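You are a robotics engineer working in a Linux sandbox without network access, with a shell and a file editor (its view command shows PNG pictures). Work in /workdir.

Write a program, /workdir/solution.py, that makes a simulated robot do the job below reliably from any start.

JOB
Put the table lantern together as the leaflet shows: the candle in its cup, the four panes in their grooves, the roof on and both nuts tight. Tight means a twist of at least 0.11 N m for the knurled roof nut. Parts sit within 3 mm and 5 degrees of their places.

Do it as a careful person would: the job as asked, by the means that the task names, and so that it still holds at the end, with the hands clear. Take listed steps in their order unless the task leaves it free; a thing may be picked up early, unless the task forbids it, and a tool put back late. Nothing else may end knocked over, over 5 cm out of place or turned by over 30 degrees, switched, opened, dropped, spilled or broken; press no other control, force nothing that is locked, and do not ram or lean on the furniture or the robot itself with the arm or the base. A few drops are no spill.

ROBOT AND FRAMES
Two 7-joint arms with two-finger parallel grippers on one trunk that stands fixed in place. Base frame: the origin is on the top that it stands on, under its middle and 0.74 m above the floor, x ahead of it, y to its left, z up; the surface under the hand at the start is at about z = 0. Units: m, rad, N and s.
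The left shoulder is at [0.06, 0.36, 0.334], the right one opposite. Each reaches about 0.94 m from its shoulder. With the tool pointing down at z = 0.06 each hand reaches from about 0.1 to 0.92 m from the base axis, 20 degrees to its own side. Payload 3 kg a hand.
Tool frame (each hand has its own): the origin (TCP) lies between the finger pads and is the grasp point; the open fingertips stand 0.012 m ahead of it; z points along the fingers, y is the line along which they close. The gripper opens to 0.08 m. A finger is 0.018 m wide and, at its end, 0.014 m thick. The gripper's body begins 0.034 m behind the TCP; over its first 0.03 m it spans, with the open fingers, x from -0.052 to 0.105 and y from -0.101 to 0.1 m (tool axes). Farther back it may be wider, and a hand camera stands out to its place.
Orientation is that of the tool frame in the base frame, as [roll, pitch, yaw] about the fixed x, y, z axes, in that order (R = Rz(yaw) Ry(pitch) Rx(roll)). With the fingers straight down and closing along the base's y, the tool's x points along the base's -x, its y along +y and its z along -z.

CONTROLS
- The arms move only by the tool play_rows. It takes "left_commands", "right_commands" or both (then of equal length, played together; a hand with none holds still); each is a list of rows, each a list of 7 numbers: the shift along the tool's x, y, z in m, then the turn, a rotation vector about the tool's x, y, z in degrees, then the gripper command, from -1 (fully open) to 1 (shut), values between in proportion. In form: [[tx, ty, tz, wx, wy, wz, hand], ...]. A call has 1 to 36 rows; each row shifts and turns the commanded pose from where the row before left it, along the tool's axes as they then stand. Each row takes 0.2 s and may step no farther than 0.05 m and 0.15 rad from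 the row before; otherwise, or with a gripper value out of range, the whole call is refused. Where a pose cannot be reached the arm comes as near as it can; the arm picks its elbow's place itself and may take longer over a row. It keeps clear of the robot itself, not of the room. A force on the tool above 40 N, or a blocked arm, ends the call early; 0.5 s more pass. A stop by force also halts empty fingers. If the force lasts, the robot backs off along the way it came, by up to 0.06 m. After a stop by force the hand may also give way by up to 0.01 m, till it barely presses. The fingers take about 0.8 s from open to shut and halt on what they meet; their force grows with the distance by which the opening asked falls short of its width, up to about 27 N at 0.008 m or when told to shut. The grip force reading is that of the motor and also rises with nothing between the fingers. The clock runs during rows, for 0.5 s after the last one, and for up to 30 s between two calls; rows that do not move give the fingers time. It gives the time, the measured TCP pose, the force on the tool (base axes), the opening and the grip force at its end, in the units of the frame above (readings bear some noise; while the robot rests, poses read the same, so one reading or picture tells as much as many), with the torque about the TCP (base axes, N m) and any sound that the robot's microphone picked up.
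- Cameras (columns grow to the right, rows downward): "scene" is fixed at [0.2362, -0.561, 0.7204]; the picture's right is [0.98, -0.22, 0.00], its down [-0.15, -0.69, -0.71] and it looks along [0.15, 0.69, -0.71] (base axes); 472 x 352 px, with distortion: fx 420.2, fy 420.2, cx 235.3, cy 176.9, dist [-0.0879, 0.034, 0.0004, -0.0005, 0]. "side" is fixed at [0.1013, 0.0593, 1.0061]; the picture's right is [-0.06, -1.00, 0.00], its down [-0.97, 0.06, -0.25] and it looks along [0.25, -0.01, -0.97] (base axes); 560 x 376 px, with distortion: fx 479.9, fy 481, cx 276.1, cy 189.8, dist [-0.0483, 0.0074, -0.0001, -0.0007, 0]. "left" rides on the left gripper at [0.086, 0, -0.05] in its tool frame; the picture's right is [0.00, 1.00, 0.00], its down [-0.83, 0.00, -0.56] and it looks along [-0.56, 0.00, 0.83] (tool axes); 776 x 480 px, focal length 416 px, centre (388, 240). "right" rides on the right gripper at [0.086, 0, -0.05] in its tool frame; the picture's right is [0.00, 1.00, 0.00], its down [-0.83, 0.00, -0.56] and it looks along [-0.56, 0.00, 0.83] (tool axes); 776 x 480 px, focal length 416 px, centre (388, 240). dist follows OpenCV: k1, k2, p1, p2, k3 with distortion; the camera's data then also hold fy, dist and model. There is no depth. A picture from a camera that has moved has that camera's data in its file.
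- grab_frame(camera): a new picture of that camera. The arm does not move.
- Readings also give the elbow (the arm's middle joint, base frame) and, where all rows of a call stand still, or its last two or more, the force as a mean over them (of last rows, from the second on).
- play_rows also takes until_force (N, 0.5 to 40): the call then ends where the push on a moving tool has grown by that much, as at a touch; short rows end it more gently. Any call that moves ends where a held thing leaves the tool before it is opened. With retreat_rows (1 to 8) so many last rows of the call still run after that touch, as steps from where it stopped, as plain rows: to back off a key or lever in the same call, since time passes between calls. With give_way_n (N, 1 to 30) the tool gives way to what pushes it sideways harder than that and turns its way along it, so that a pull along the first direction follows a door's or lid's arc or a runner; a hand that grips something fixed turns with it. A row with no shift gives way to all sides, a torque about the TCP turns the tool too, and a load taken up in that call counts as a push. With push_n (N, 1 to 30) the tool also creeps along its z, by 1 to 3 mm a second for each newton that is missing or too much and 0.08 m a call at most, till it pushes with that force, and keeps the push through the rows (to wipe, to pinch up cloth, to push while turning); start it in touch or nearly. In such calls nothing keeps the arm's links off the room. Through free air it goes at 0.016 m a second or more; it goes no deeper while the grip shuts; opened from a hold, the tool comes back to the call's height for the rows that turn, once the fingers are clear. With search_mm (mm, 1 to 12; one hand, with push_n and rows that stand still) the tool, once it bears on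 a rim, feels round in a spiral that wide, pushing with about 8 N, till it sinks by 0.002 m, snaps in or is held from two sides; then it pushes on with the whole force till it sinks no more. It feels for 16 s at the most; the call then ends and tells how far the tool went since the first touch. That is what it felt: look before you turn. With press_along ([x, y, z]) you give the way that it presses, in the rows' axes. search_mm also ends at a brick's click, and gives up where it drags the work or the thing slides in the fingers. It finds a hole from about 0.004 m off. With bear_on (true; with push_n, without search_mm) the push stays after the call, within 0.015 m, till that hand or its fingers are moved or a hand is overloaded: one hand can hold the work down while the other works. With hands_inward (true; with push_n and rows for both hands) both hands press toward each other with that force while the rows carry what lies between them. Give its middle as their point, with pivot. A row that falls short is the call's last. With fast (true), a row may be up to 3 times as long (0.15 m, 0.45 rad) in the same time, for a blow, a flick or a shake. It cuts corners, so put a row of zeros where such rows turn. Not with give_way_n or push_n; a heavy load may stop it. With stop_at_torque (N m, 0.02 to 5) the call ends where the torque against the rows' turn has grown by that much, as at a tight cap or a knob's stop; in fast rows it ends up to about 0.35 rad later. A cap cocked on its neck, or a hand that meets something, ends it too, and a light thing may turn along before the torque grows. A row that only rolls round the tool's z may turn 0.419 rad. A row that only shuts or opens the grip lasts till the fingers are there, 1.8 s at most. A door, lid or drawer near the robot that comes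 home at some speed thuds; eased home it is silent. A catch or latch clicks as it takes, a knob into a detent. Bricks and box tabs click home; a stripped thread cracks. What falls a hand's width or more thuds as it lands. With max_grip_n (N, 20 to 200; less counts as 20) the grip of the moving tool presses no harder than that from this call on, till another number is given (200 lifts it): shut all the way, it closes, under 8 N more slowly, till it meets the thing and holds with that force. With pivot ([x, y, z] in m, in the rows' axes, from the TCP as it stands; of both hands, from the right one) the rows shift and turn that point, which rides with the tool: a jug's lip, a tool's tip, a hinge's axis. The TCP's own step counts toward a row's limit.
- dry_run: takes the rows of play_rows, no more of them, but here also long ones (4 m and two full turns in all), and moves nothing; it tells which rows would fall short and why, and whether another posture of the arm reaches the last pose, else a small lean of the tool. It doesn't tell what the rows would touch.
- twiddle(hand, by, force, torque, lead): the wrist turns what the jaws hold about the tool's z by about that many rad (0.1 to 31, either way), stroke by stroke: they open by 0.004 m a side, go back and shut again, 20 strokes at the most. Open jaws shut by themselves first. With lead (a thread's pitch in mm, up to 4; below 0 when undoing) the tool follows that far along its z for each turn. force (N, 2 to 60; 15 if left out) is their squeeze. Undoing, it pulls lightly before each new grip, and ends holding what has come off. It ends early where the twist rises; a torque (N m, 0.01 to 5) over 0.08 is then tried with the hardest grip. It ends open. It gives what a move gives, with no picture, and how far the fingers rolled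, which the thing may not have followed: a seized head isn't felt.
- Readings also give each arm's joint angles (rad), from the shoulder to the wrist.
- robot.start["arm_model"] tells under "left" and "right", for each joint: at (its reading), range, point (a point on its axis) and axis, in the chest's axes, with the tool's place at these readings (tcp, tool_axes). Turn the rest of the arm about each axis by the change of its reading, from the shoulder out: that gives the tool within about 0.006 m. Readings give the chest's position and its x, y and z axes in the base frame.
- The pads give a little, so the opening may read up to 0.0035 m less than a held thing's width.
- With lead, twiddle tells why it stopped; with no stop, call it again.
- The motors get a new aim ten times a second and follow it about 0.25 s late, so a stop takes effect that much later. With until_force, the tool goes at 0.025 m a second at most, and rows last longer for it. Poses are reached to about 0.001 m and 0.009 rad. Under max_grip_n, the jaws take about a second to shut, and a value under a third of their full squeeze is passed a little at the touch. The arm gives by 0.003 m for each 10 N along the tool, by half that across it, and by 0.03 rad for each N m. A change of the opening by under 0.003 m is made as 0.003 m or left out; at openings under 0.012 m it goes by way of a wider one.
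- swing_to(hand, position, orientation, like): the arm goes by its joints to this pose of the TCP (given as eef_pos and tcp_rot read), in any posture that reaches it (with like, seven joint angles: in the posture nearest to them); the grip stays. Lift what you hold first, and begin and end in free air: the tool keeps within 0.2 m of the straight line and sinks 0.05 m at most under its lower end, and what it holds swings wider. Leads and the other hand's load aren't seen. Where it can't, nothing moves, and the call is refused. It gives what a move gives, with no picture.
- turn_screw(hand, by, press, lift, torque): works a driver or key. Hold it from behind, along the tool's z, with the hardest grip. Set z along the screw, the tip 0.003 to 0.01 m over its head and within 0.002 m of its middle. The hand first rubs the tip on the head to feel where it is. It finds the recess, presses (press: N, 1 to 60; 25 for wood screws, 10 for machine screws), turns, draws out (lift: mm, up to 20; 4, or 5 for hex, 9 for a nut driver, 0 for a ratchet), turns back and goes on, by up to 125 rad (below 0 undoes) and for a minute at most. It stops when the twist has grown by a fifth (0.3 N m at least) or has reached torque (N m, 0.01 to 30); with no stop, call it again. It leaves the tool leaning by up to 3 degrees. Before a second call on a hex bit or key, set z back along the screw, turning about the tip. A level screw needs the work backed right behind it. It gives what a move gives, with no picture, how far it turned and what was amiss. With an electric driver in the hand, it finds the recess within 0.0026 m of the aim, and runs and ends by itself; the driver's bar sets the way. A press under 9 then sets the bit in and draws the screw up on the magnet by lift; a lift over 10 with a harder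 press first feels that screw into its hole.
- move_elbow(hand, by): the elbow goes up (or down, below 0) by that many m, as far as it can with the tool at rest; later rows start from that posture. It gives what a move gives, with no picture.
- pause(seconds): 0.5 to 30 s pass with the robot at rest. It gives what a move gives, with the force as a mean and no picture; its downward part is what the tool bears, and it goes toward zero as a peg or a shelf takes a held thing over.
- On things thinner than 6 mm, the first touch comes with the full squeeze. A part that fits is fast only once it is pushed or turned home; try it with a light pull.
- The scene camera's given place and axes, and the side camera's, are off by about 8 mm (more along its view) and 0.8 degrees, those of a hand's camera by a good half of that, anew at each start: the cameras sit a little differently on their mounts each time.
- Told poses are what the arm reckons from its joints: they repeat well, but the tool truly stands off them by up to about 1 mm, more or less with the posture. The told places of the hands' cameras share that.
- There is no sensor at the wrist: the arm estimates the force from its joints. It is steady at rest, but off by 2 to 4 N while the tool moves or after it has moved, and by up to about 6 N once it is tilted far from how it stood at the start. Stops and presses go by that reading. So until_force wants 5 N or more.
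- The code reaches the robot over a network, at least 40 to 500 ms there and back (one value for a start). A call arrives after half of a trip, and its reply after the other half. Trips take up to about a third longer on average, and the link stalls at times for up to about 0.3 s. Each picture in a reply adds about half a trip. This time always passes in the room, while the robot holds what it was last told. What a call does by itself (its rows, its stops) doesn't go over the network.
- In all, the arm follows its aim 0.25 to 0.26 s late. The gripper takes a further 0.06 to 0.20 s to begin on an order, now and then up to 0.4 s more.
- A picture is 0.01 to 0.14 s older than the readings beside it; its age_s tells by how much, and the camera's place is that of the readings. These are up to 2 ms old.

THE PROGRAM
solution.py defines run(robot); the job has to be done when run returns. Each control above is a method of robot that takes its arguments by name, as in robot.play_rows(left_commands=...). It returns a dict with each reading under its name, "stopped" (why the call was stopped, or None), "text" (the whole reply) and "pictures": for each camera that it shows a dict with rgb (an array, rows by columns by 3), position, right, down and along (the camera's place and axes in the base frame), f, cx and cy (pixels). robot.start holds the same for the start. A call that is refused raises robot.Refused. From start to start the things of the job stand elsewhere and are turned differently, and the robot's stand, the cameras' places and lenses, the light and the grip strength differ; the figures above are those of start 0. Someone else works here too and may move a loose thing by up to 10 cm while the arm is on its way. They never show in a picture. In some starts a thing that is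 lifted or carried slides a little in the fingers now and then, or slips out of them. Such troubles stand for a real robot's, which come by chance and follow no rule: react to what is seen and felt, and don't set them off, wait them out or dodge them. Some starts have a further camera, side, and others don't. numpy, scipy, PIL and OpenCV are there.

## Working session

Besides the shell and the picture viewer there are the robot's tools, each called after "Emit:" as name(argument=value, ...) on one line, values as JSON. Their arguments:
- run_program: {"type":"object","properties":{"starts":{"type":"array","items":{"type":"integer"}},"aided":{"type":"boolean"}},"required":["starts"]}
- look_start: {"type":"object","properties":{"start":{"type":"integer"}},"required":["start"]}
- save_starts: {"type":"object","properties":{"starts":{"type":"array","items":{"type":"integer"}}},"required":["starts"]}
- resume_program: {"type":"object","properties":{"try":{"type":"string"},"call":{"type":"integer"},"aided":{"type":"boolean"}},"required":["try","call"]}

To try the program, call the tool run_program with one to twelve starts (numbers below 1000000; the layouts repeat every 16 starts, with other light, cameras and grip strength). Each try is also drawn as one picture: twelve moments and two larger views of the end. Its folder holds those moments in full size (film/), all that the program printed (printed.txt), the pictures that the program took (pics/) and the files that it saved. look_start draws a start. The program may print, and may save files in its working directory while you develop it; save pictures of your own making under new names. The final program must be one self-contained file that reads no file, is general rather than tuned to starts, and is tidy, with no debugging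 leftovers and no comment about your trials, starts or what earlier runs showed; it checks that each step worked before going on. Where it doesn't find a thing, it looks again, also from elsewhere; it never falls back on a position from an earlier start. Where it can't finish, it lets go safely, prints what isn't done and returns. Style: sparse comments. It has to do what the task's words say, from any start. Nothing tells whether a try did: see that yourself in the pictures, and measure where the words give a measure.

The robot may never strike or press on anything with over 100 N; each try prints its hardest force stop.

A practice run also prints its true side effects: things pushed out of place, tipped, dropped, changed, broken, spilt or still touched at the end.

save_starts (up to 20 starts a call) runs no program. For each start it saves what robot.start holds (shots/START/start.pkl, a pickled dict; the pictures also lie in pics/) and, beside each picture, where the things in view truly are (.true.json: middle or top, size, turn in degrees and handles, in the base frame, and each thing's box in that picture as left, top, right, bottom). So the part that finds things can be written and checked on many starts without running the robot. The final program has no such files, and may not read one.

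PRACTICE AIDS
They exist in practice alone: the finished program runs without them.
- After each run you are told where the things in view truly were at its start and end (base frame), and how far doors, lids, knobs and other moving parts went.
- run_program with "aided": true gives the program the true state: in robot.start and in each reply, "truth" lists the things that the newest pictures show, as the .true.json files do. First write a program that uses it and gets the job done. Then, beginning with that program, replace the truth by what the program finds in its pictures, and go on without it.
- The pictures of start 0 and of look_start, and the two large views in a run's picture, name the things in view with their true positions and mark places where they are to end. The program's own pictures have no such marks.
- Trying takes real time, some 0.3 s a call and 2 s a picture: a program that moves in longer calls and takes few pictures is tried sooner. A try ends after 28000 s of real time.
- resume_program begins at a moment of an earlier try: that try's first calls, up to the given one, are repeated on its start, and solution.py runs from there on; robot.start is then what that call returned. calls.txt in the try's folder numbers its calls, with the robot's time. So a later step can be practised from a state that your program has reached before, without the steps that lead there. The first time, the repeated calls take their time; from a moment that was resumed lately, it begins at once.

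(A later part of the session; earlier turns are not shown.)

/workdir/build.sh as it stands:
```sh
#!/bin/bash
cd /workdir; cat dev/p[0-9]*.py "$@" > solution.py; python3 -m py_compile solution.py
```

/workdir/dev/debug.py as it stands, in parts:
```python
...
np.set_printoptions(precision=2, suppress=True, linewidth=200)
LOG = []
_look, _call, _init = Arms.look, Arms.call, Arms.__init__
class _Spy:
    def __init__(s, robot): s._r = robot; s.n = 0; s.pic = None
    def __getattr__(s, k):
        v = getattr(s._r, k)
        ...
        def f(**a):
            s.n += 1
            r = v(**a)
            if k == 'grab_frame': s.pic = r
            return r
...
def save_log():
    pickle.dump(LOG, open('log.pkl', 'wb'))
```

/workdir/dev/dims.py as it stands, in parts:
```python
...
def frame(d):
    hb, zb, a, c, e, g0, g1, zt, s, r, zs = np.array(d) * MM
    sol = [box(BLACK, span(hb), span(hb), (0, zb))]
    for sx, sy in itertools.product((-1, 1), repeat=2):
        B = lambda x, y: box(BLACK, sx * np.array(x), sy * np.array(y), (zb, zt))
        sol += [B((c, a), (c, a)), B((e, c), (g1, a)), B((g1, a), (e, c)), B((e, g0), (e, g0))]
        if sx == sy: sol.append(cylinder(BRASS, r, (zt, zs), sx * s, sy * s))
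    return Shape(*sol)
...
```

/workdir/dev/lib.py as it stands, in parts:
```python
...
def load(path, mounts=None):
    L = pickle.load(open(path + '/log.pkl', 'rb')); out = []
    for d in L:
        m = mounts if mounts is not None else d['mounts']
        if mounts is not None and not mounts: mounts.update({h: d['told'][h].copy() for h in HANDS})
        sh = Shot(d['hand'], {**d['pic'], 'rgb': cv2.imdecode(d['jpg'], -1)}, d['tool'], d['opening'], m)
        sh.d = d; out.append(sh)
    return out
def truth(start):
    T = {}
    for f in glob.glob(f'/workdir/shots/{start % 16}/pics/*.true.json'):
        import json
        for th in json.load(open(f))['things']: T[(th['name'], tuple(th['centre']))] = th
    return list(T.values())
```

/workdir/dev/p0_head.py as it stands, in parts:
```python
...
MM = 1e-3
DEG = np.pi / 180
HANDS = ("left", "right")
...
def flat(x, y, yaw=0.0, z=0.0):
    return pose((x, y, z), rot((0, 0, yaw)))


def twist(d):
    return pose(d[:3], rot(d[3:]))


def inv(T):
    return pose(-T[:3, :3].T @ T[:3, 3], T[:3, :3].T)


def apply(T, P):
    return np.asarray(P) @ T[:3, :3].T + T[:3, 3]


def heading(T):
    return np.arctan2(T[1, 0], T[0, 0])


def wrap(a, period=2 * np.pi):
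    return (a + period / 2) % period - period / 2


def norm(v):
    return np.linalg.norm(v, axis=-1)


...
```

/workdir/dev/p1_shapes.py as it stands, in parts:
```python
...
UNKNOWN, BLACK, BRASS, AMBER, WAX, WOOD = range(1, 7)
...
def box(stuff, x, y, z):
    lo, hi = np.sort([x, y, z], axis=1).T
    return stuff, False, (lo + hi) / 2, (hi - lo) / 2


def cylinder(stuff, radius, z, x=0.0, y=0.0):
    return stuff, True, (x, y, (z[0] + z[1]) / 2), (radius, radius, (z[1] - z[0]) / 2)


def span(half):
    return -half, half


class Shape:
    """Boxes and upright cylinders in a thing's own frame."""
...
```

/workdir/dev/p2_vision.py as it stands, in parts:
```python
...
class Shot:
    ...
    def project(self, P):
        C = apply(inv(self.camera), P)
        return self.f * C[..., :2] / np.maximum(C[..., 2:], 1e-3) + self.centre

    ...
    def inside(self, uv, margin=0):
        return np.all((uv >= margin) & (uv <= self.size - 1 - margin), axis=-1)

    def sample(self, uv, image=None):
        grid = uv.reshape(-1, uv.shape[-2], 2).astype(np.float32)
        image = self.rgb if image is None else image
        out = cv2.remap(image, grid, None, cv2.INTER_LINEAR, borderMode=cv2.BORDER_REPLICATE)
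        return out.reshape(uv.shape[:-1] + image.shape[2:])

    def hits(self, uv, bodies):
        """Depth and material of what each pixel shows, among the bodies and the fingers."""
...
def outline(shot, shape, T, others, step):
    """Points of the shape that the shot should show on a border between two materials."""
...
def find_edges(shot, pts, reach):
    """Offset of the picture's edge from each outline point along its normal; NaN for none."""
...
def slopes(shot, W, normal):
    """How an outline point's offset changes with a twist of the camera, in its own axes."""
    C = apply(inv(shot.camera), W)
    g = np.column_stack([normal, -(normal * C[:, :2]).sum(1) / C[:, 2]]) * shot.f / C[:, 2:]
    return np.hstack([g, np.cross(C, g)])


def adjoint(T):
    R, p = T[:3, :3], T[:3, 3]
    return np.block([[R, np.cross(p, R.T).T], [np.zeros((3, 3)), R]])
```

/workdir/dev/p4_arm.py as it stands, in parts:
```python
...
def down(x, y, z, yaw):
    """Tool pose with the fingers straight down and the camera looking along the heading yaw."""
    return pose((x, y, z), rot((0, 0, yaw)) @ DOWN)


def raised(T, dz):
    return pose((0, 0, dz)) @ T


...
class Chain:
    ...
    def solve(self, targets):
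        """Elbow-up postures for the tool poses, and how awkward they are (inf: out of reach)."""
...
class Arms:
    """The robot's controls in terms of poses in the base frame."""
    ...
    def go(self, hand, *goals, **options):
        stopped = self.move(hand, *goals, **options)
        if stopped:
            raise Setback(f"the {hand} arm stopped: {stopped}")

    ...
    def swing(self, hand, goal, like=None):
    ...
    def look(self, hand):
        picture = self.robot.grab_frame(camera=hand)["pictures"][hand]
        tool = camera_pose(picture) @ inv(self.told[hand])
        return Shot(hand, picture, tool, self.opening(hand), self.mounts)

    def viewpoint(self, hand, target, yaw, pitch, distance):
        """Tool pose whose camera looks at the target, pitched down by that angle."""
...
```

```bash
cd /workdir/dev; cat >> p1_shapes.py <<'EOF'
FLOOR, POST_TOP, STUD_TOP, STUD, GROOVE = 0.018, 0.1387, 0.152, 0.0542, 0.052
CUP_HEIGHT, CUP_FLOOR, CANDLE_HEIGHT, NUT_HEIGHT = 0.026, 0.003, 0.078, 0.014
PANE_WIDTH, PANE_HEIGHT, SLOT_FLOOR = 0.097, 0.119, 0.005
SLOTS = (-0.06, -0.02, 0.02, 0.06)
ROOF_PLATE, ROOF_HEIGHT = 0.003, 0.052


def frame_solids():
    yield box(BLACK, span(0.064), span(0.064), (0, FLOOR))
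    core, near, inner, outer = (49.9, 59.1), (45.3, 49.9), (45.3, 49.2), (54.6, 59.1)
    for sx, sy in itertools.product((-MM, MM), repeat=2):
        for x, y in ((core, core), (near, outer), (outer, near), (inner, inner)):
            yield box(BLACK, np.multiply(x, sx), np.multiply(y, sy), (FLOOR, POST_TOP))
    for s in (-STUD, STUD):
        yield cylinder(BRASS, 0.00295, (POST_TOP, STUD_TOP - 0.0008), s, s)


FRAME = Shape(*frame_solids())
CUP = Shape(cylinder(BRASS, 0.0219, (0.0007, CUP_HEIGHT + 0.0004)))
CANDLE = Shape(cylinder(WAX, 0.018, (0, CANDLE_HEIGHT)))
PANE = Shape(box(AMBER, span(PANE_WIDTH / 2), span(0.0015), (0, PANE_HEIGHT)))
ROOF = Shape(box(BLACK, span(0.0661), span(0.0661), (0, ROOF_PLATE)),
             cylinder(UNKNOWN, 0.038, (0, 0.018)), cylinder(UNKNOWN, 0.028, (0, 0.028)),
             cylinder(UNKNOWN, 0.017, (0, ROOF_HEIGHT + 0.001)))
NUT = Shape(cylinder(BRASS, 0.0098, (0.0006, NUT_HEIGHT)))
RACK = Shape(box(WOOD, span(0.062), span(0.078), (0, 0.025)),
             *(box(UNKNOWN, span(0.05), (y - 0.005, y + 0.005), (0, 0.125)) for y in SLOTS))
LEAFLET = Shape(*(box(UNKNOWN, span(0.21), (0.64 * z - 0.097, 0.097), (z, z + 0.0265))
                  for z in np.arange(10) * 0.0265))
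MAST = Shape(cylinder(UNKNOWN, 0.053, (0, 0.05)), box(UNKNOWN, (-0.12, 0.05), span(0.024), (0, 0.105)),
             box(UNKNOWN, (-0.12, -0.02), span(0.024), (0, 0.6)))


EOF
cat >> p2_vision.py <<'EOF'
STANDING = (0.05, 0.05, 1e-5, 1e-5, 1e-5, 0.3)


def fit(shots, shape, T, freedom=STANDING, others=(), reach=8, mount=False):
    """Move the shape, within its freedom, onto the pictures' edges; with mount, the camera too.

    Returns the pose and the share of its outline that lies on an edge.
    """
    prior = np.r_[freedom, [0.005] * 3 + [0.012] * 3 if mount else [1e-7] * 6] ** -2
    moved, good, count = np.zeros(12), 0, 0
    for r in [reach, *np.geomspace(reach, 2, 5), 2]:
        H, g, good, count = np.diag(prior), -prior * moved, 0, 0
        for shot in shots:
            pts = outline(shot, shape, T, others, 5)
            offset = find_edges(shot, pts, r)
            seen = ~np.isnan(offset)
            G = slopes(shot, apply(T, pts["P"][seen]), pts["normal"][seen])
            J = np.hstack([G @ adjoint(inv(shot.camera) @ T), -G])
            e = offset[seen]
            w = 1 / (1 + (e / (0.4 * r)) ** 2) ** 2 / (0.5 * r) ** 2
            H, g = H + J.T @ (J * w[:, None]), g + J.T @ (w * e)
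            good, count = good + (np.abs(e) < 1.3).sum(), count + len(offset)
        step = np.linalg.solve(H, g)
        moved += step
        T = T @ twist(step[:6])
        if mount:
            shots[0].mounts[shots[0].hand] = shots[0].mounts[shots[0].hand] @ twist(step[6:])
    return T, good / max(count, 15)


def ramp(x, a, b):
    return np.clip((x - a) / (b - a), 0, 1)


def likeness(shot, stuff):
    """Per pixel, from 0 to 1: how much it looks like the material."""
    r, g, b = shot.rgb.transpose(2, 0, 1) + 0.02
    if stuff == BLACK:
        return ramp(r + g, 1.0, 0.7) * ramp(b / r, 0.55, 0.8)
    if stuff == WAX:
        return ramp(b / (r + g), 0.53, 0.58) * ramp(g, 0.6, 0.85)
    if stuff == BRASS:
        return ramp(b / r, 0.72, 0.56) * ramp(g / r, 0.55, 0.72) * ramp(r, 0.3, 0.5)
    return ramp(g / r, 0.88, 0.76) * ramp(r, 0.3, 0.5) * ramp(b / r, 0.85, 0.7)


def seen_as(shots, stuff, P):
    """Likeness at points (rows by columns by 3), averaged over the shots that cover them."""
    total, count = np.zeros(P.shape[:2], np.float32), np.zeros(P.shape[:2], np.float32)
    for shot in shots:
        w, h = shot.size // 8
        pixels = np.stack(np.meshgrid(np.arange(w), np.arange(h)), -1).reshape(-1, 2) * 8 + 3.5
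        fingers = np.isfinite(shot.hits(pixels, ())[0]).reshape(h, w)
        free = (~ndimage.binary_dilation(fingers, iterations=2)).astype(np.float32)
        uv = shot.project(P)
        covered = shot.inside(uv) * shot.sample((uv - 3.5) / 8, free)
        total += covered * shot.sample(uv, likeness(shot, stuff))
        count += covered
    return total / np.maximum(count, 0.5)


def disc(stuff, z, inner, outer):
    return [(stuff, z, 1, lambda u, v: np.hypot(u, v) < inner),
            (stuff, z, -1, lambda u, v: np.abs(np.hypot(u, v) - outer) < 0.004)]


def slab(stuff, z, a, b):
    return [(stuff, z, 1, lambda u, v: np.abs(np.maximum(abs(u) - a, abs(v) - b) + 0.012) < 0.009),
            (stuff, z, -1, lambda u, v: np.abs(np.maximum(abs(u) - a, abs(v) - b) - 0.012) < 0.006)]


def posts(u, v):
    return (np.abs(abs(u) - 0.052) < 0.006) & (np.abs(abs(v) - 0.052) < 0.006)


def strip(z, weight, shift=0.0):
    return WAX, z, weight, lambda u, v: (abs(u) < 0.205) & (np.abs(v + 0.095 - 0.64 * z - shift) < 0.007)


@dataclass
class Kind:
    """A sort of thing: its shape, its look in level slices, and the turn after which it repeats."""
    name: str
    shape: Shape
    slices: list
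    period: float = 0.0


KINDS = {k.name: k for k in (
    Kind("frame", FRAME, slab(BLACK, 0.015, 0.064, 0.064) + [(BLACK, 0.125, 0.5, posts)], np.pi / 2),
    Kind("roof", ROOF, slab(BLACK, 0.003, 0.066, 0.066), np.pi / 2),
    Kind("rack", RACK, slab(WOOD, 0.022, 0.062, 0.078), np.pi),
    Kind("cup", CUP, disc(BRASS, 0.015, 0.02, 0.034)),
    Kind("candle", CANDLE, disc(WAX, CANDLE_HEIGHT, 0.016, 0.026)),
    Kind("nut", NUT, disc(BRASS, 0.009, 0.009, 0.02)),
    Kind("leaflet", LEAFLET, [strip(0.008, 0.6), strip(0.008, -0.8, -0.018), strip(0.07, 0.2),
                              strip(0.14, 0.2)], 2 * np.pi))}


def candidates(shots, kind, centre=(0.35, 0.0), radius=0.65, count=6):
    """Poses on the table where the slices fit best, with their scores."""
    cell = 0.003 if kind.period else 0.002
    half = 0.24 if kind.name == "leaflet" else 0.12 if kind.period else 0.04
    ticks = np.arange(-int((radius + half) / cell), int((radius + half) / cell) + 1) * cell
    X, Y = np.meshgrid(centre[0] + ticks, centre[1] + ticks)
    maps = {key: seen_as(shots, key[0], np.stack([X, Y, np.full_like(X, key[1])], -1))
            for key in {s[:2] for s in kind.slices}}
    x, y = np.meshgrid(*[np.arange(-int(half / cell), int(half / cell) + 1) * cell] * 2)
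    best, turn = np.full(X.shape, -9.0), np.zeros(X.shape)
    for yaw in np.arange(0, kind.period + 1e-9, 3 * DEG):
        u, v = x * np.cos(yaw) + y * np.sin(yaw), y * np.cos(yaw) - x * np.sin(yaw)
        kernels = {key: np.zeros(x.shape, np.float32) for key in maps}
        for stuff, z, weight, region in kind.slices:
            kernels[stuff, z] += weight * region(u, v) / region(u, v).sum()
        score = sum(cv2.filter2D(maps[key], -1, kernels[key]) for key in maps)
        turn[score > best] = yaw
        best = np.maximum(best, score)
    best[np.hypot(X - centre[0], Y - centre[1]) > radius] = -9
    peaks = np.argwhere((best == ndimage.maximum_filter(best, int(half / 2 / cell) * 2 + 1))
                        & (best > 0.25))
    peaks = sorted(map(tuple, peaks), key=lambda p: -best[p])[:count]
    return [(flat(X[p], Y[p], turn[p]), best[p]) for p in peaks]


EOF
cat > t2.py <<'EOF'
from lib import *
import time
NAME={'frame':'lantern frame','roof':'lantern roof','rack':'pane rack','cup':'candle cup','candle':'lantern candle','nut':'knurled roof nut','leaflet':'leaflet'}
for run in sys.argv[1:]:
    st=int(run.split('start')[1]); S=load(run,{})[:4]; TR=truth(st)
    for k in KINDS.values():
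        t=time.time(); c=candidates(S,k,count=4); t=time.time()-t
        out=[]
        for T,sc in c:
            sh=0
            if k.name!='leaflet': T,sh=fit(S,k.shape,T)
            tr=[x for x in TR if x['name']==NAME[k.name]]
            e=min([(round(norm(T[:2,3]-x['centre'][:2])*1000,1),round(wrap(heading(T)/DEG-x['yaw'],k.period/DEG or 1))) for x in tr],default=None)
            out.append(f"({sc:.2f} {sh:.2f} {e[0] if e else T[:2,3]} {e[1] if e else ''})")
        print(st,k.name,f'{t:.1f}s',*out)
EOF
python3 t2.py /workdir/runs/004_start0 /workdir/runs/004_start11
```

```text
0 frame 1.1s (1.26 0.42 1.3 -2) (1.06 0.14 369.5 27) (0.58 0.13 262.9 -16) (0.54 0.05 369.0 -43)
0 roof 0.5s (0.97 0.65 8.0 1) (0.87 0.58 374.2 -26) (0.43 0.15 497.4 -34) (0.35 0.19 513.0 -32)
0 rack 1.0s (0.79 0.58 2.4 0)
0 cup 0.2s (0.91 0.55 4.5 0) (0.35 0.10 297.2 0) (0.34 0.17 316.3 0) (0.32 0.09 67.6 0)
0 candle 0.2s (0.76 0.53 6.6 0) (0.69 0.41 276.2 0) (0.68 0.47 229.0 0) (0.58 0.38 181.6 0)
0 nut 0.2s (0.86 0.53 2.0 0) (0.83 0.60 1.4 0) (0.69 0.40 376.7 0) (0.53 0.21 72.9 0)
0 leaflet 5.3s (0.57 0.00 4.5 3) (0.55 0.00 754.4 -6) (0.51 0.00 802.1 -12)
11 frame 1.3s (1.32 0.51 1.9 1) (1.13 0.19 341.2 -28) (0.55 0.08 332.8 -32) (0.48 0.15 328.5 -36)
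11 roof 0.6s (0.98 0.80 2.0 0) (0.89 0.42 345.2 29) (0.46 0.12 324.6 -12) (0.36 0.22 552.2 22)
11 rack 1.0s (0.70 0.75 5.8 0)
11 cup 0.2s (0.89 0.74 2.8 0) (0.51 0.17 257.5 0) (0.45 0.18 310.6 0) (0.37 0.08 143.3 0)
11 candle 0.2s (0.92 0.53 1.0 0) (0.69 0.28 491.8 0) (0.68 0.12 653.1 0) (0.68 0.17 362.9 0)
11 nut 0.2s (0.87 0.55 2.0 0) (0.80 0.43 2.2 0) (0.63 0.21 598.0 0) (0.52 0.20 523.0 0)
11 leaflet 5.1s (0.66 0.00 705.9 -29) (0.59 0.00 5.4 1) (0.55 0.00 775.4 -41)
```

```bash
cd /workdir/dev; python3 - <<'EOF'
import re
s=open('p2_vision.py').read()
a=s.index('def seen_as'); b=s.index('def disc')
s=s[:a]+'''def unhidden(shot, others):
    """Quarter-size mask of the pixels that show neither the fingers nor the other bodies."""
    w, h = shot.size // 4
    pixels = np.stack(np.meshgrid(np.arange(w), np.arange(h)), -1).reshape(-1, 2) * 4 + 1.5
    hidden = np.isfinite(shot.hits(pixels, others)[0]).reshape(h, w)
    return (~ndimage.binary_dilation(hidden)).astype(np.float32)


def seen_as(shots, masks, stuff, P):
    """Likeness at points (rows by columns by 3), averaged over the shots that show them."""
    total, count = np.zeros(P.shape[:2], np.float32), np.zeros(P.shape[:2], np.float32)
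    for shot, mask in zip(shots, masks):
        uv = shot.project(P)
        shown = shot.inside(uv) * shot.sample((uv - 1.5) / 4, mask)
        total += shown * shot.sample(uv, likeness(shot, stuff))
        count += shown
    return total / np.maximum(count, 0.5)


'''+s[b:]
s=s.replace('def candidates(shots, kind, centre=(0.35, 0.0), radius=0.65, count=6):','def candidates(shots, kind, others, centre=(0.35, 0.0), radius=0.65, count=5):')
s=s.replace('''    maps = {key: seen_as(shots, key[0], np.stack''','''    masks = [unhidden(shot, others) for shot in shots]
    maps = {key: seen_as(shots, masks, key[0], np.stack''')
s=s.replace('cell = 0.003 if kind.period else 0.002','cell = 0.006 if kind.name == "leaflet" else 0.003 if kind.period else 0.002')
open('p2_vision.py','w').write(s)
s=open('p1_shapes.py').read()
s=s.rstrip()+'''
ARM_BASES = Shape(*(solid for s in (-1, 1) for solid in (
    box(UNKNOWN, (-0.1, 0.1), (0.255 * s, 0.45 * s), (0, 0.08)),
    cylinder(UNKNOWN, 0.085, (0, 0.42), 0.06, 0.36 * s))))
ROBOT = [(MAST, np.eye(4)), (ARM_BASES, np.eye(4))]


'''
open('p1_shapes.py','w').write(s)
s=open('debug.py').read()
s=s.replace("LOG = []\n","LOG = []\n_dbg = []\ndef dbg(*a):\n    _dbg.append(' '.join(str(x) for x in a))\n")
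s=s.replace("print(","dbg(").replace("open('log.pkl', 'wb'))","open('log.pkl', 'wb'))\n    open('debug.txt', 'w').write('\\n'.join(_dbg) + '\\n')")
open('debug.py','w').write(s)
EOF
cat > p6_job.py <<'EOF'
# --------------------------------------------------------------------- job

SIDE = {"left": 1, "right": -1}
TRAVEL = 0.3


def studs_shown(shots, T):
    """How much brass the shots show at the places of the frame's studs."""
    P = apply(T, [[(s, s, STUD_TOP - 0.005) for s in (-STUD, STUD)]])
    return seen_as(shots, [unhidden(shot, ()) for shot in shots], BRASS, P).mean()


class Job:
    def __init__(self, robot):
        self.arms = Arms(robot)
        self.where = {}
        self.busy = None

    def park(self, hand):
        self.arms.swing(hand, down(0.36, 0.39 * SIDE[hand], 0.75, 0))

    def use(self, hand):
        if self.busy not in (None, hand):
            self.park(self.busy)
        self.busy = hand

    def overview(self, hand):
        self.use(hand)
        shots = []
        for x, pitch, distance in ((0.2, 92, 0.55), (0.36, 82, 0.62)):
            target = np.array([x, 0.12 * SIDE[hand], 0])
            self.arms.swing(hand, self.arms.viewpoint(hand, target, 0, pitch * DEG, distance))
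            shots.append(self.arms.look(hand))
        return shots

    def calibrate(self, hand, overview):
        """Find the camera's place on its mount by turning the hand over the frame."""
        arms = self.arms
        found = [fit(overview, FRAME, T) for T, _ in candidates(overview, KINDS["frame"], ROBOT, count=3)]
        T = max(found, key=lambda f: f[1])[0]
        yaws = wrap(heading(T), np.pi / 2) - SIDE[hand] * np.array([0, 80, 160, 220]) * DEG
        arms.swing(hand, down(*T[:2, 3], TRAVEL, yaws[0]))
        shots = []
        for yaw in yaws:
            arms.go(hand, down(*T[:2, 3], 0.22, yaw), turn=0.14)
            shots.append(arms.look(hand))
        arms.go(hand, raised(arms.aim[hand], TRAVEL - 0.22))
        T = fit(shots, FRAME, T, reach=24, mount=True)[0]
        T = max((T, T @ flat(0, 0, np.pi / 2)), key=lambda T: studs_shown(shots, T))
        T, share = fit(shots + overview, FRAME, T, reach=5, mount=True)
        dbg('calibrated', hand, T[:3, 3] * 1000, heading(T) / DEG, share, arms.mounts[hand][:3, 3] * 1000)
        self.where["frame"] = T
        return shots

    def survey(self):
        for hand in HANDS:
            self.arms.go(hand, raised(self.arms.aim[hand], max(0.02, 0.4 - self.arms.aim[hand][2, 3])))
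            self.park(hand)
        for hand in HANDS:
            self.calibrate(hand, self.overview(hand))


EOF
cat > t3.py <<'EOF'
def run(robot):
    J = Job(robot); A = J.arms
    try:
        J.survey()
        h = 'right'
        for tgt, yaw, pitch, d in [((0.0, 0, 0.08), 180, 35, 0.35), ((0.0, 0, 0.1), 110, 35, 0.33)]:
            A.swing(h, A.viewpoint(h, np.array(tgt), yaw * DEG, pitch * DEG, d)); A.look(h)
        def probe(h, G):
            rows = A.rows(h, [raised(G, 0.3 - G[2,3]), G], 0.25, 1.0)
            return robot.dry_run(**{h + '_commands': rows})['text']
        for h in HANDS[::-1]:
            J.use(h)
            A.swing(h, down(0.2, 0, 0.3, np.pi))
            for yaw in (180, 90 * SIDE[h] * -1):
                A.swing(h, down(0.2, 0, 0.3, yaw * DEG))
                for x in np.arange(0.19, 0.07, -0.005):
                    t = probe(h, down(x, 0, 0.016, yaw * DEG))
                    if 'short' in t: dbg(h, yaw, x, t); break
        J.use('right'); A.swing('right', down(0.3, -0.25, 0.35, 90 * DEG))
        A.swing('left', A.viewpoint('left', np.array([0.3, -0.25, 0.42]), -90 * DEG, 10 * DEG, 0.35)); A.look('left')
    finally:
        save_log()
EOF
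cd ..; ./build.sh dev/debug.py dev/t3.py
```

```text
(no output)
```

Emit:
run_program(starts=[6])

```text
start 6: the program crashed; ended at 63 s after 36 calls; force stops 0; side effects: none; picture: runs/005_start6/film.png
truly, at the start (base frame, m): candle cup middle [0.189, -0.193, 0.013], turned 85.0 degrees; lantern candle middle [0.23, 0.161, 0.039], turned 171.0 degrees; amber pane middle [0.416, -0.368, 0.065], turned -58.0 degrees; amber pane middle [0.45, -0.348, 0.065], turned -58.0 degrees; amber pane middle [0.484, -0.327, 0.065], turned -58.0 degrees; amber pane middle [0.521, -0.304, 0.065], turned -58.0 degrees; lantern roof middle [0.431, 0.028, 0.029], turned 117.0 degrees; knurled roof nut middle [0.289, 0.204, 0.007], turned -83.0 degrees; knurled roof nut middle [0.394, 0.232, 0.007], turned 175.0 degrees; leaflet middle [0.667, -0.075, 0.133], turned -80.0 degrees; pane rack middle [0.469, -0.336, 0.013], turned -58.0 degrees; lantern frame middle [0.337, -0.165, 0.076], turned -83.0 degrees; ashtray middle [0.664, 0.378, 0.018], turned -83.0 degrees
truly, at the end (base frame, m): candle cup middle [0.189, -0.193, 0.013], turned 85.0 degrees; lantern candle middle [0.23, 0.161, 0.039], turned 171.0 degrees; amber pane middle [0.416, -0.368, 0.065], turned -58.0 degrees; amber pane middle [0.45, -0.348, 0.065], turned -58.0 degrees; amber pane middle [0.484, -0.327, 0.065], turned -58.0 degrees; amber pane middle [0.521, -0.304, 0.065], turned -58.0 degrees; lantern roof middle [0.431, 0.028, 0.029], turned 117.0 degrees; knurled roof nut middle [0.289, 0.204, 0.007], turned -83.0 degrees; knurled roof nut middle [0.394, 0.232, 0.007], turned 175.0 degrees; lantern frame middle [0.337, -0.165, 0.076], turned -83.0 degrees
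Traceback (most recent call last):
  File "solution.py", line 710, in run
    A.swing(h, A.viewpoint(h, np.array(tgt), yaw * DEG, pitch * DEG, d)); A.look(h)
    ~~~~~~~^^^^^^^^^^^^^^^^^^^^^^^^^^^^^^^^^^^^^^^^^^^^^^^^^^^^^^^^^^^^^
  File "solution.py", line 572, in swing
    stopped = self.call(
  File "solution.py", line 691, in _c
    st = _call(self, control, **a)
  File "solution.py", line 534, in call
    raise Setback(f"{control} was refused: {refusal}") from None
<run_path>.Setback: swing_to was refused: it found no way there; nothing moved
```

```bash
cd /workdir; grep -v pic runs/005_start6/debug.txt | cut -c1-210 | tail -14; cd dev; python3 - <<'EOF'
s=open('t3.py').read()
s=s.replace("[((0.0, 0, 0.08), 180, 35, 0.35), ((0.0, 0, 0.1), 110, 35, 0.33)]","[((0.0, 0, 0.08), 150, 50, 0.42), ((0.0, 0, 0.1), 180, 50, 0.35), ((0.0, 0, 0.1), 200, 50, 0.35)]")
s=s.replace("            A.swing(h, A.viewpoint(h, np.array(tgt), yaw * DEG, pitch * DEG, d)); A.look(h)","            try: A.swing(h, A.viewpoint(h, np.array(tgt), yaw * DEG, pitch * DEG, d)); A.look(h)\n            except Setback as e: dbg(e)")
s=s.replace("-90 * DEG, 10 * DEG, 0.35","-90 * DEG, 25 * DEG, 0.33")
open('t3.py','w').write(s)
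EOF
cd ..; ./build.sh dev/debug.py dev/t3.py
```

```text
   [16 27.1] play_rows left  p [ 337.6 -165.3  219.6] r [  0.23  -0.02 147.  ] F [ 0.  -0.1  1.1] M [0.03, -0.15, 0.02] open 0.0799 0.0 q [ 0.6   0.3   0.51  2.02 -0.19  0.87 -2.5 ] 
   [18 28.7] play_rows left  p [ 337.4 -164.6  300.2] r [  0.16   0.   147.11] F [ 0.2 -0.4 -0.7] M [0.02, -0.08, -0.17] open 0.0799 0.0 q [ 0.57  0.19  0.54  1.94 -0.11  1.04 -2.55] 
calibrated left [ 336.83 -165.55   -0.  ] 96.88639316743381 0.927038626609442 [ 87.4   -2.34 -53.52]
   [19 35.8] swing_to left  p [359.9 389.6 750.2] r [ 0.02 -0.17  0.09] F [-0.3 -0.1  1.4] M [-0.07, -0.07, -0.09] open 0.0799 0.0 q [-0.09 -0.38 -0.    1.3  -0.    2.22 -0.1 ] 
   [20 38.2] swing_to right  p [ 259.  -120.1  457.7] r [-0.13 36.1  -0.13] F [ 0.7 -0.3 -1.3] M [0.19, 0.13, -0.11] open 0.0799 0.0 q [ 0.64 -0.47 -0.02  2.22  0.36  1.9   0.66] 
   [22 39.9] swing_to right  p [ 329.4 -120.1  530.6] r [-0.13 26.47 -0.27] F [-0.3 -2.2 -2. ] M [0.2, 0.13, -0.31] open 0.0799 0.0 q [ 0.62 -0.35 -0.04  1.9   0.25  1.97  0.64] 
   [24 45.1] swing_to right  p [ 333.  -168.8  300.1] r [0.02 0.   6.91] F [1.  0.2 0.6] M [-0.02, 0.08, 0.0] open 0.0799 0.0 q [ 0.59 -0.65  0.02  2.77  0.02  1.03  0.48] 
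   [25 46.4] play_rows right  p [ 333.2 -168.7  219.8] r [-0.1   0.11  6.91] F [-0.6 -1.7 -0.1] M [0.18, -0.02, 0.06] open 0.0799 0.1 q [ 0.58 -0.49  0.04  2.88  0.02  0.75  0.47] 
   [27 49.5] play_rows right  p [ 332.9 -168.9  220.4] r [-0.01  0.16 87.18] F [ 0.8 -0.2 -1.4] M [0.09, 0.1, -0.15] open 0.0799 0.1 q [ 0.84 -0.51 -0.26  2.88 -0.18  0.76 -0.78] 
   [29 52.5] play_rows right  p [ 332.9 -169.   219.7] r [ -0.01  -0.05 167.28] F [ 0.5 -0.7 -1.2] M [-0.06, 0.05, 0.15] open 0.0799 0.1 q [ 1.09 -0.56 -0.54  2.87 -0.39  0.8  -2.03] 
   [31 55.1] play_rows right  p [ 332.9 -169.   219.9] r [   0.15    0.19 -132.67] F [-0.5 -1.1 -1.6] M [0.07, 0.0, -0.01] open 0.0799 0.0 q [ 1.26 -0.63 -0.73  2.86 -0.55  0.85 -2.96] 
   [33 56.6] play_rows right  p [ 332.7 -168.3  300.1] r [   0.29    0.25 -132.9 ] F [-0.3 -1.9 -2.2] M [0.19, -0.02, 0.02] open 0.0799 0.0 q [ 1.26 -0.79 -0.62  2.75 -0.48  1.13 -2.95] 
calibrated right [ 336.06 -165.56   -0.  ] 96.92476105856895 0.9269893355209188 [ 85.93  -0.95 -51.28]
   [34 62.0] swing_to right  p [187.9  -0.3 263.8] r [ 32.73  -0.17 176.87] F [ 0.7 -1.8 -0.3] M [0.19, 0.07, 0.0] open 0.0799 0.0 q [ 1.14 -0.32 -0.05  2.59  0.36  1.07 -2.24] 
```

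Emit:
run_program(starts=[6])

```text
start 6: the program ran to its end; ended at 104 s after 122 calls; force stops 0; side effects: none; picture: runs/006_start6/film.png
truly, at the start (base frame, m): candle cup middle [0.189, -0.193, 0.013], turned 85.0 degrees; lantern candle middle [0.23, 0.161, 0.039], turned 171.0 degrees; amber pane middle [0.416, -0.368, 0.065], turned -58.0 degrees; amber pane middle [0.45, -0.348, 0.065], turned -58.0 degrees; amber pane middle [0.484, -0.327, 0.065], turned -58.0 degrees; amber pane middle [0.521, -0.304, 0.065], turned -58.0 degrees; lantern roof middle [0.431, 0.028, 0.029], turned 117.0 degrees; knurled roof nut middle [0.289, 0.204, 0.007], turned -83.0 degrees; knurled roof nut middle [0.394, 0.232, 0.007], turned 175.0 degrees; leaflet middle [0.667, -0.075, 0.133], turned -80.0 degrees; pane rack middle [0.469, -0.336, 0.013], turned -58.0 degrees; lantern frame middle [0.337, -0.165, 0.076], turned -83.0 degrees; ashtray middle [0.664, 0.378, 0.018], turned -83.0 degrees
truly, at the end (base frame, m): candle cup middle [0.189, -0.193, 0.013], turned 85.0 degrees; lantern candle middle [0.23, 0.161, 0.039], turned 171.0 degrees; amber pane middle [0.416, -0.368, 0.065], turned -58.0 degrees; amber pane middle [0.45, -0.348, 0.065], turned -58.0 degrees; amber pane middle [0.484, -0.327, 0.065], turned -58.0 degrees; amber pane middle [0.521, -0.304, 0.065], turned -58.0 degrees; lantern roof middle [0.431, 0.028, 0.029], turned 117.0 degrees; knurled roof nut middle [0.289, 0.204, 0.007], turned -83.0 degrees; knurled roof nut middle [0.394, 0.232, 0.007], turned 175.0 degrees; lantern frame middle [0.337, -0.165, 0.076], turned -83.0 degrees; pane rack middle [0.469, -0.336, 0.013], turned -58.0 degrees
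```

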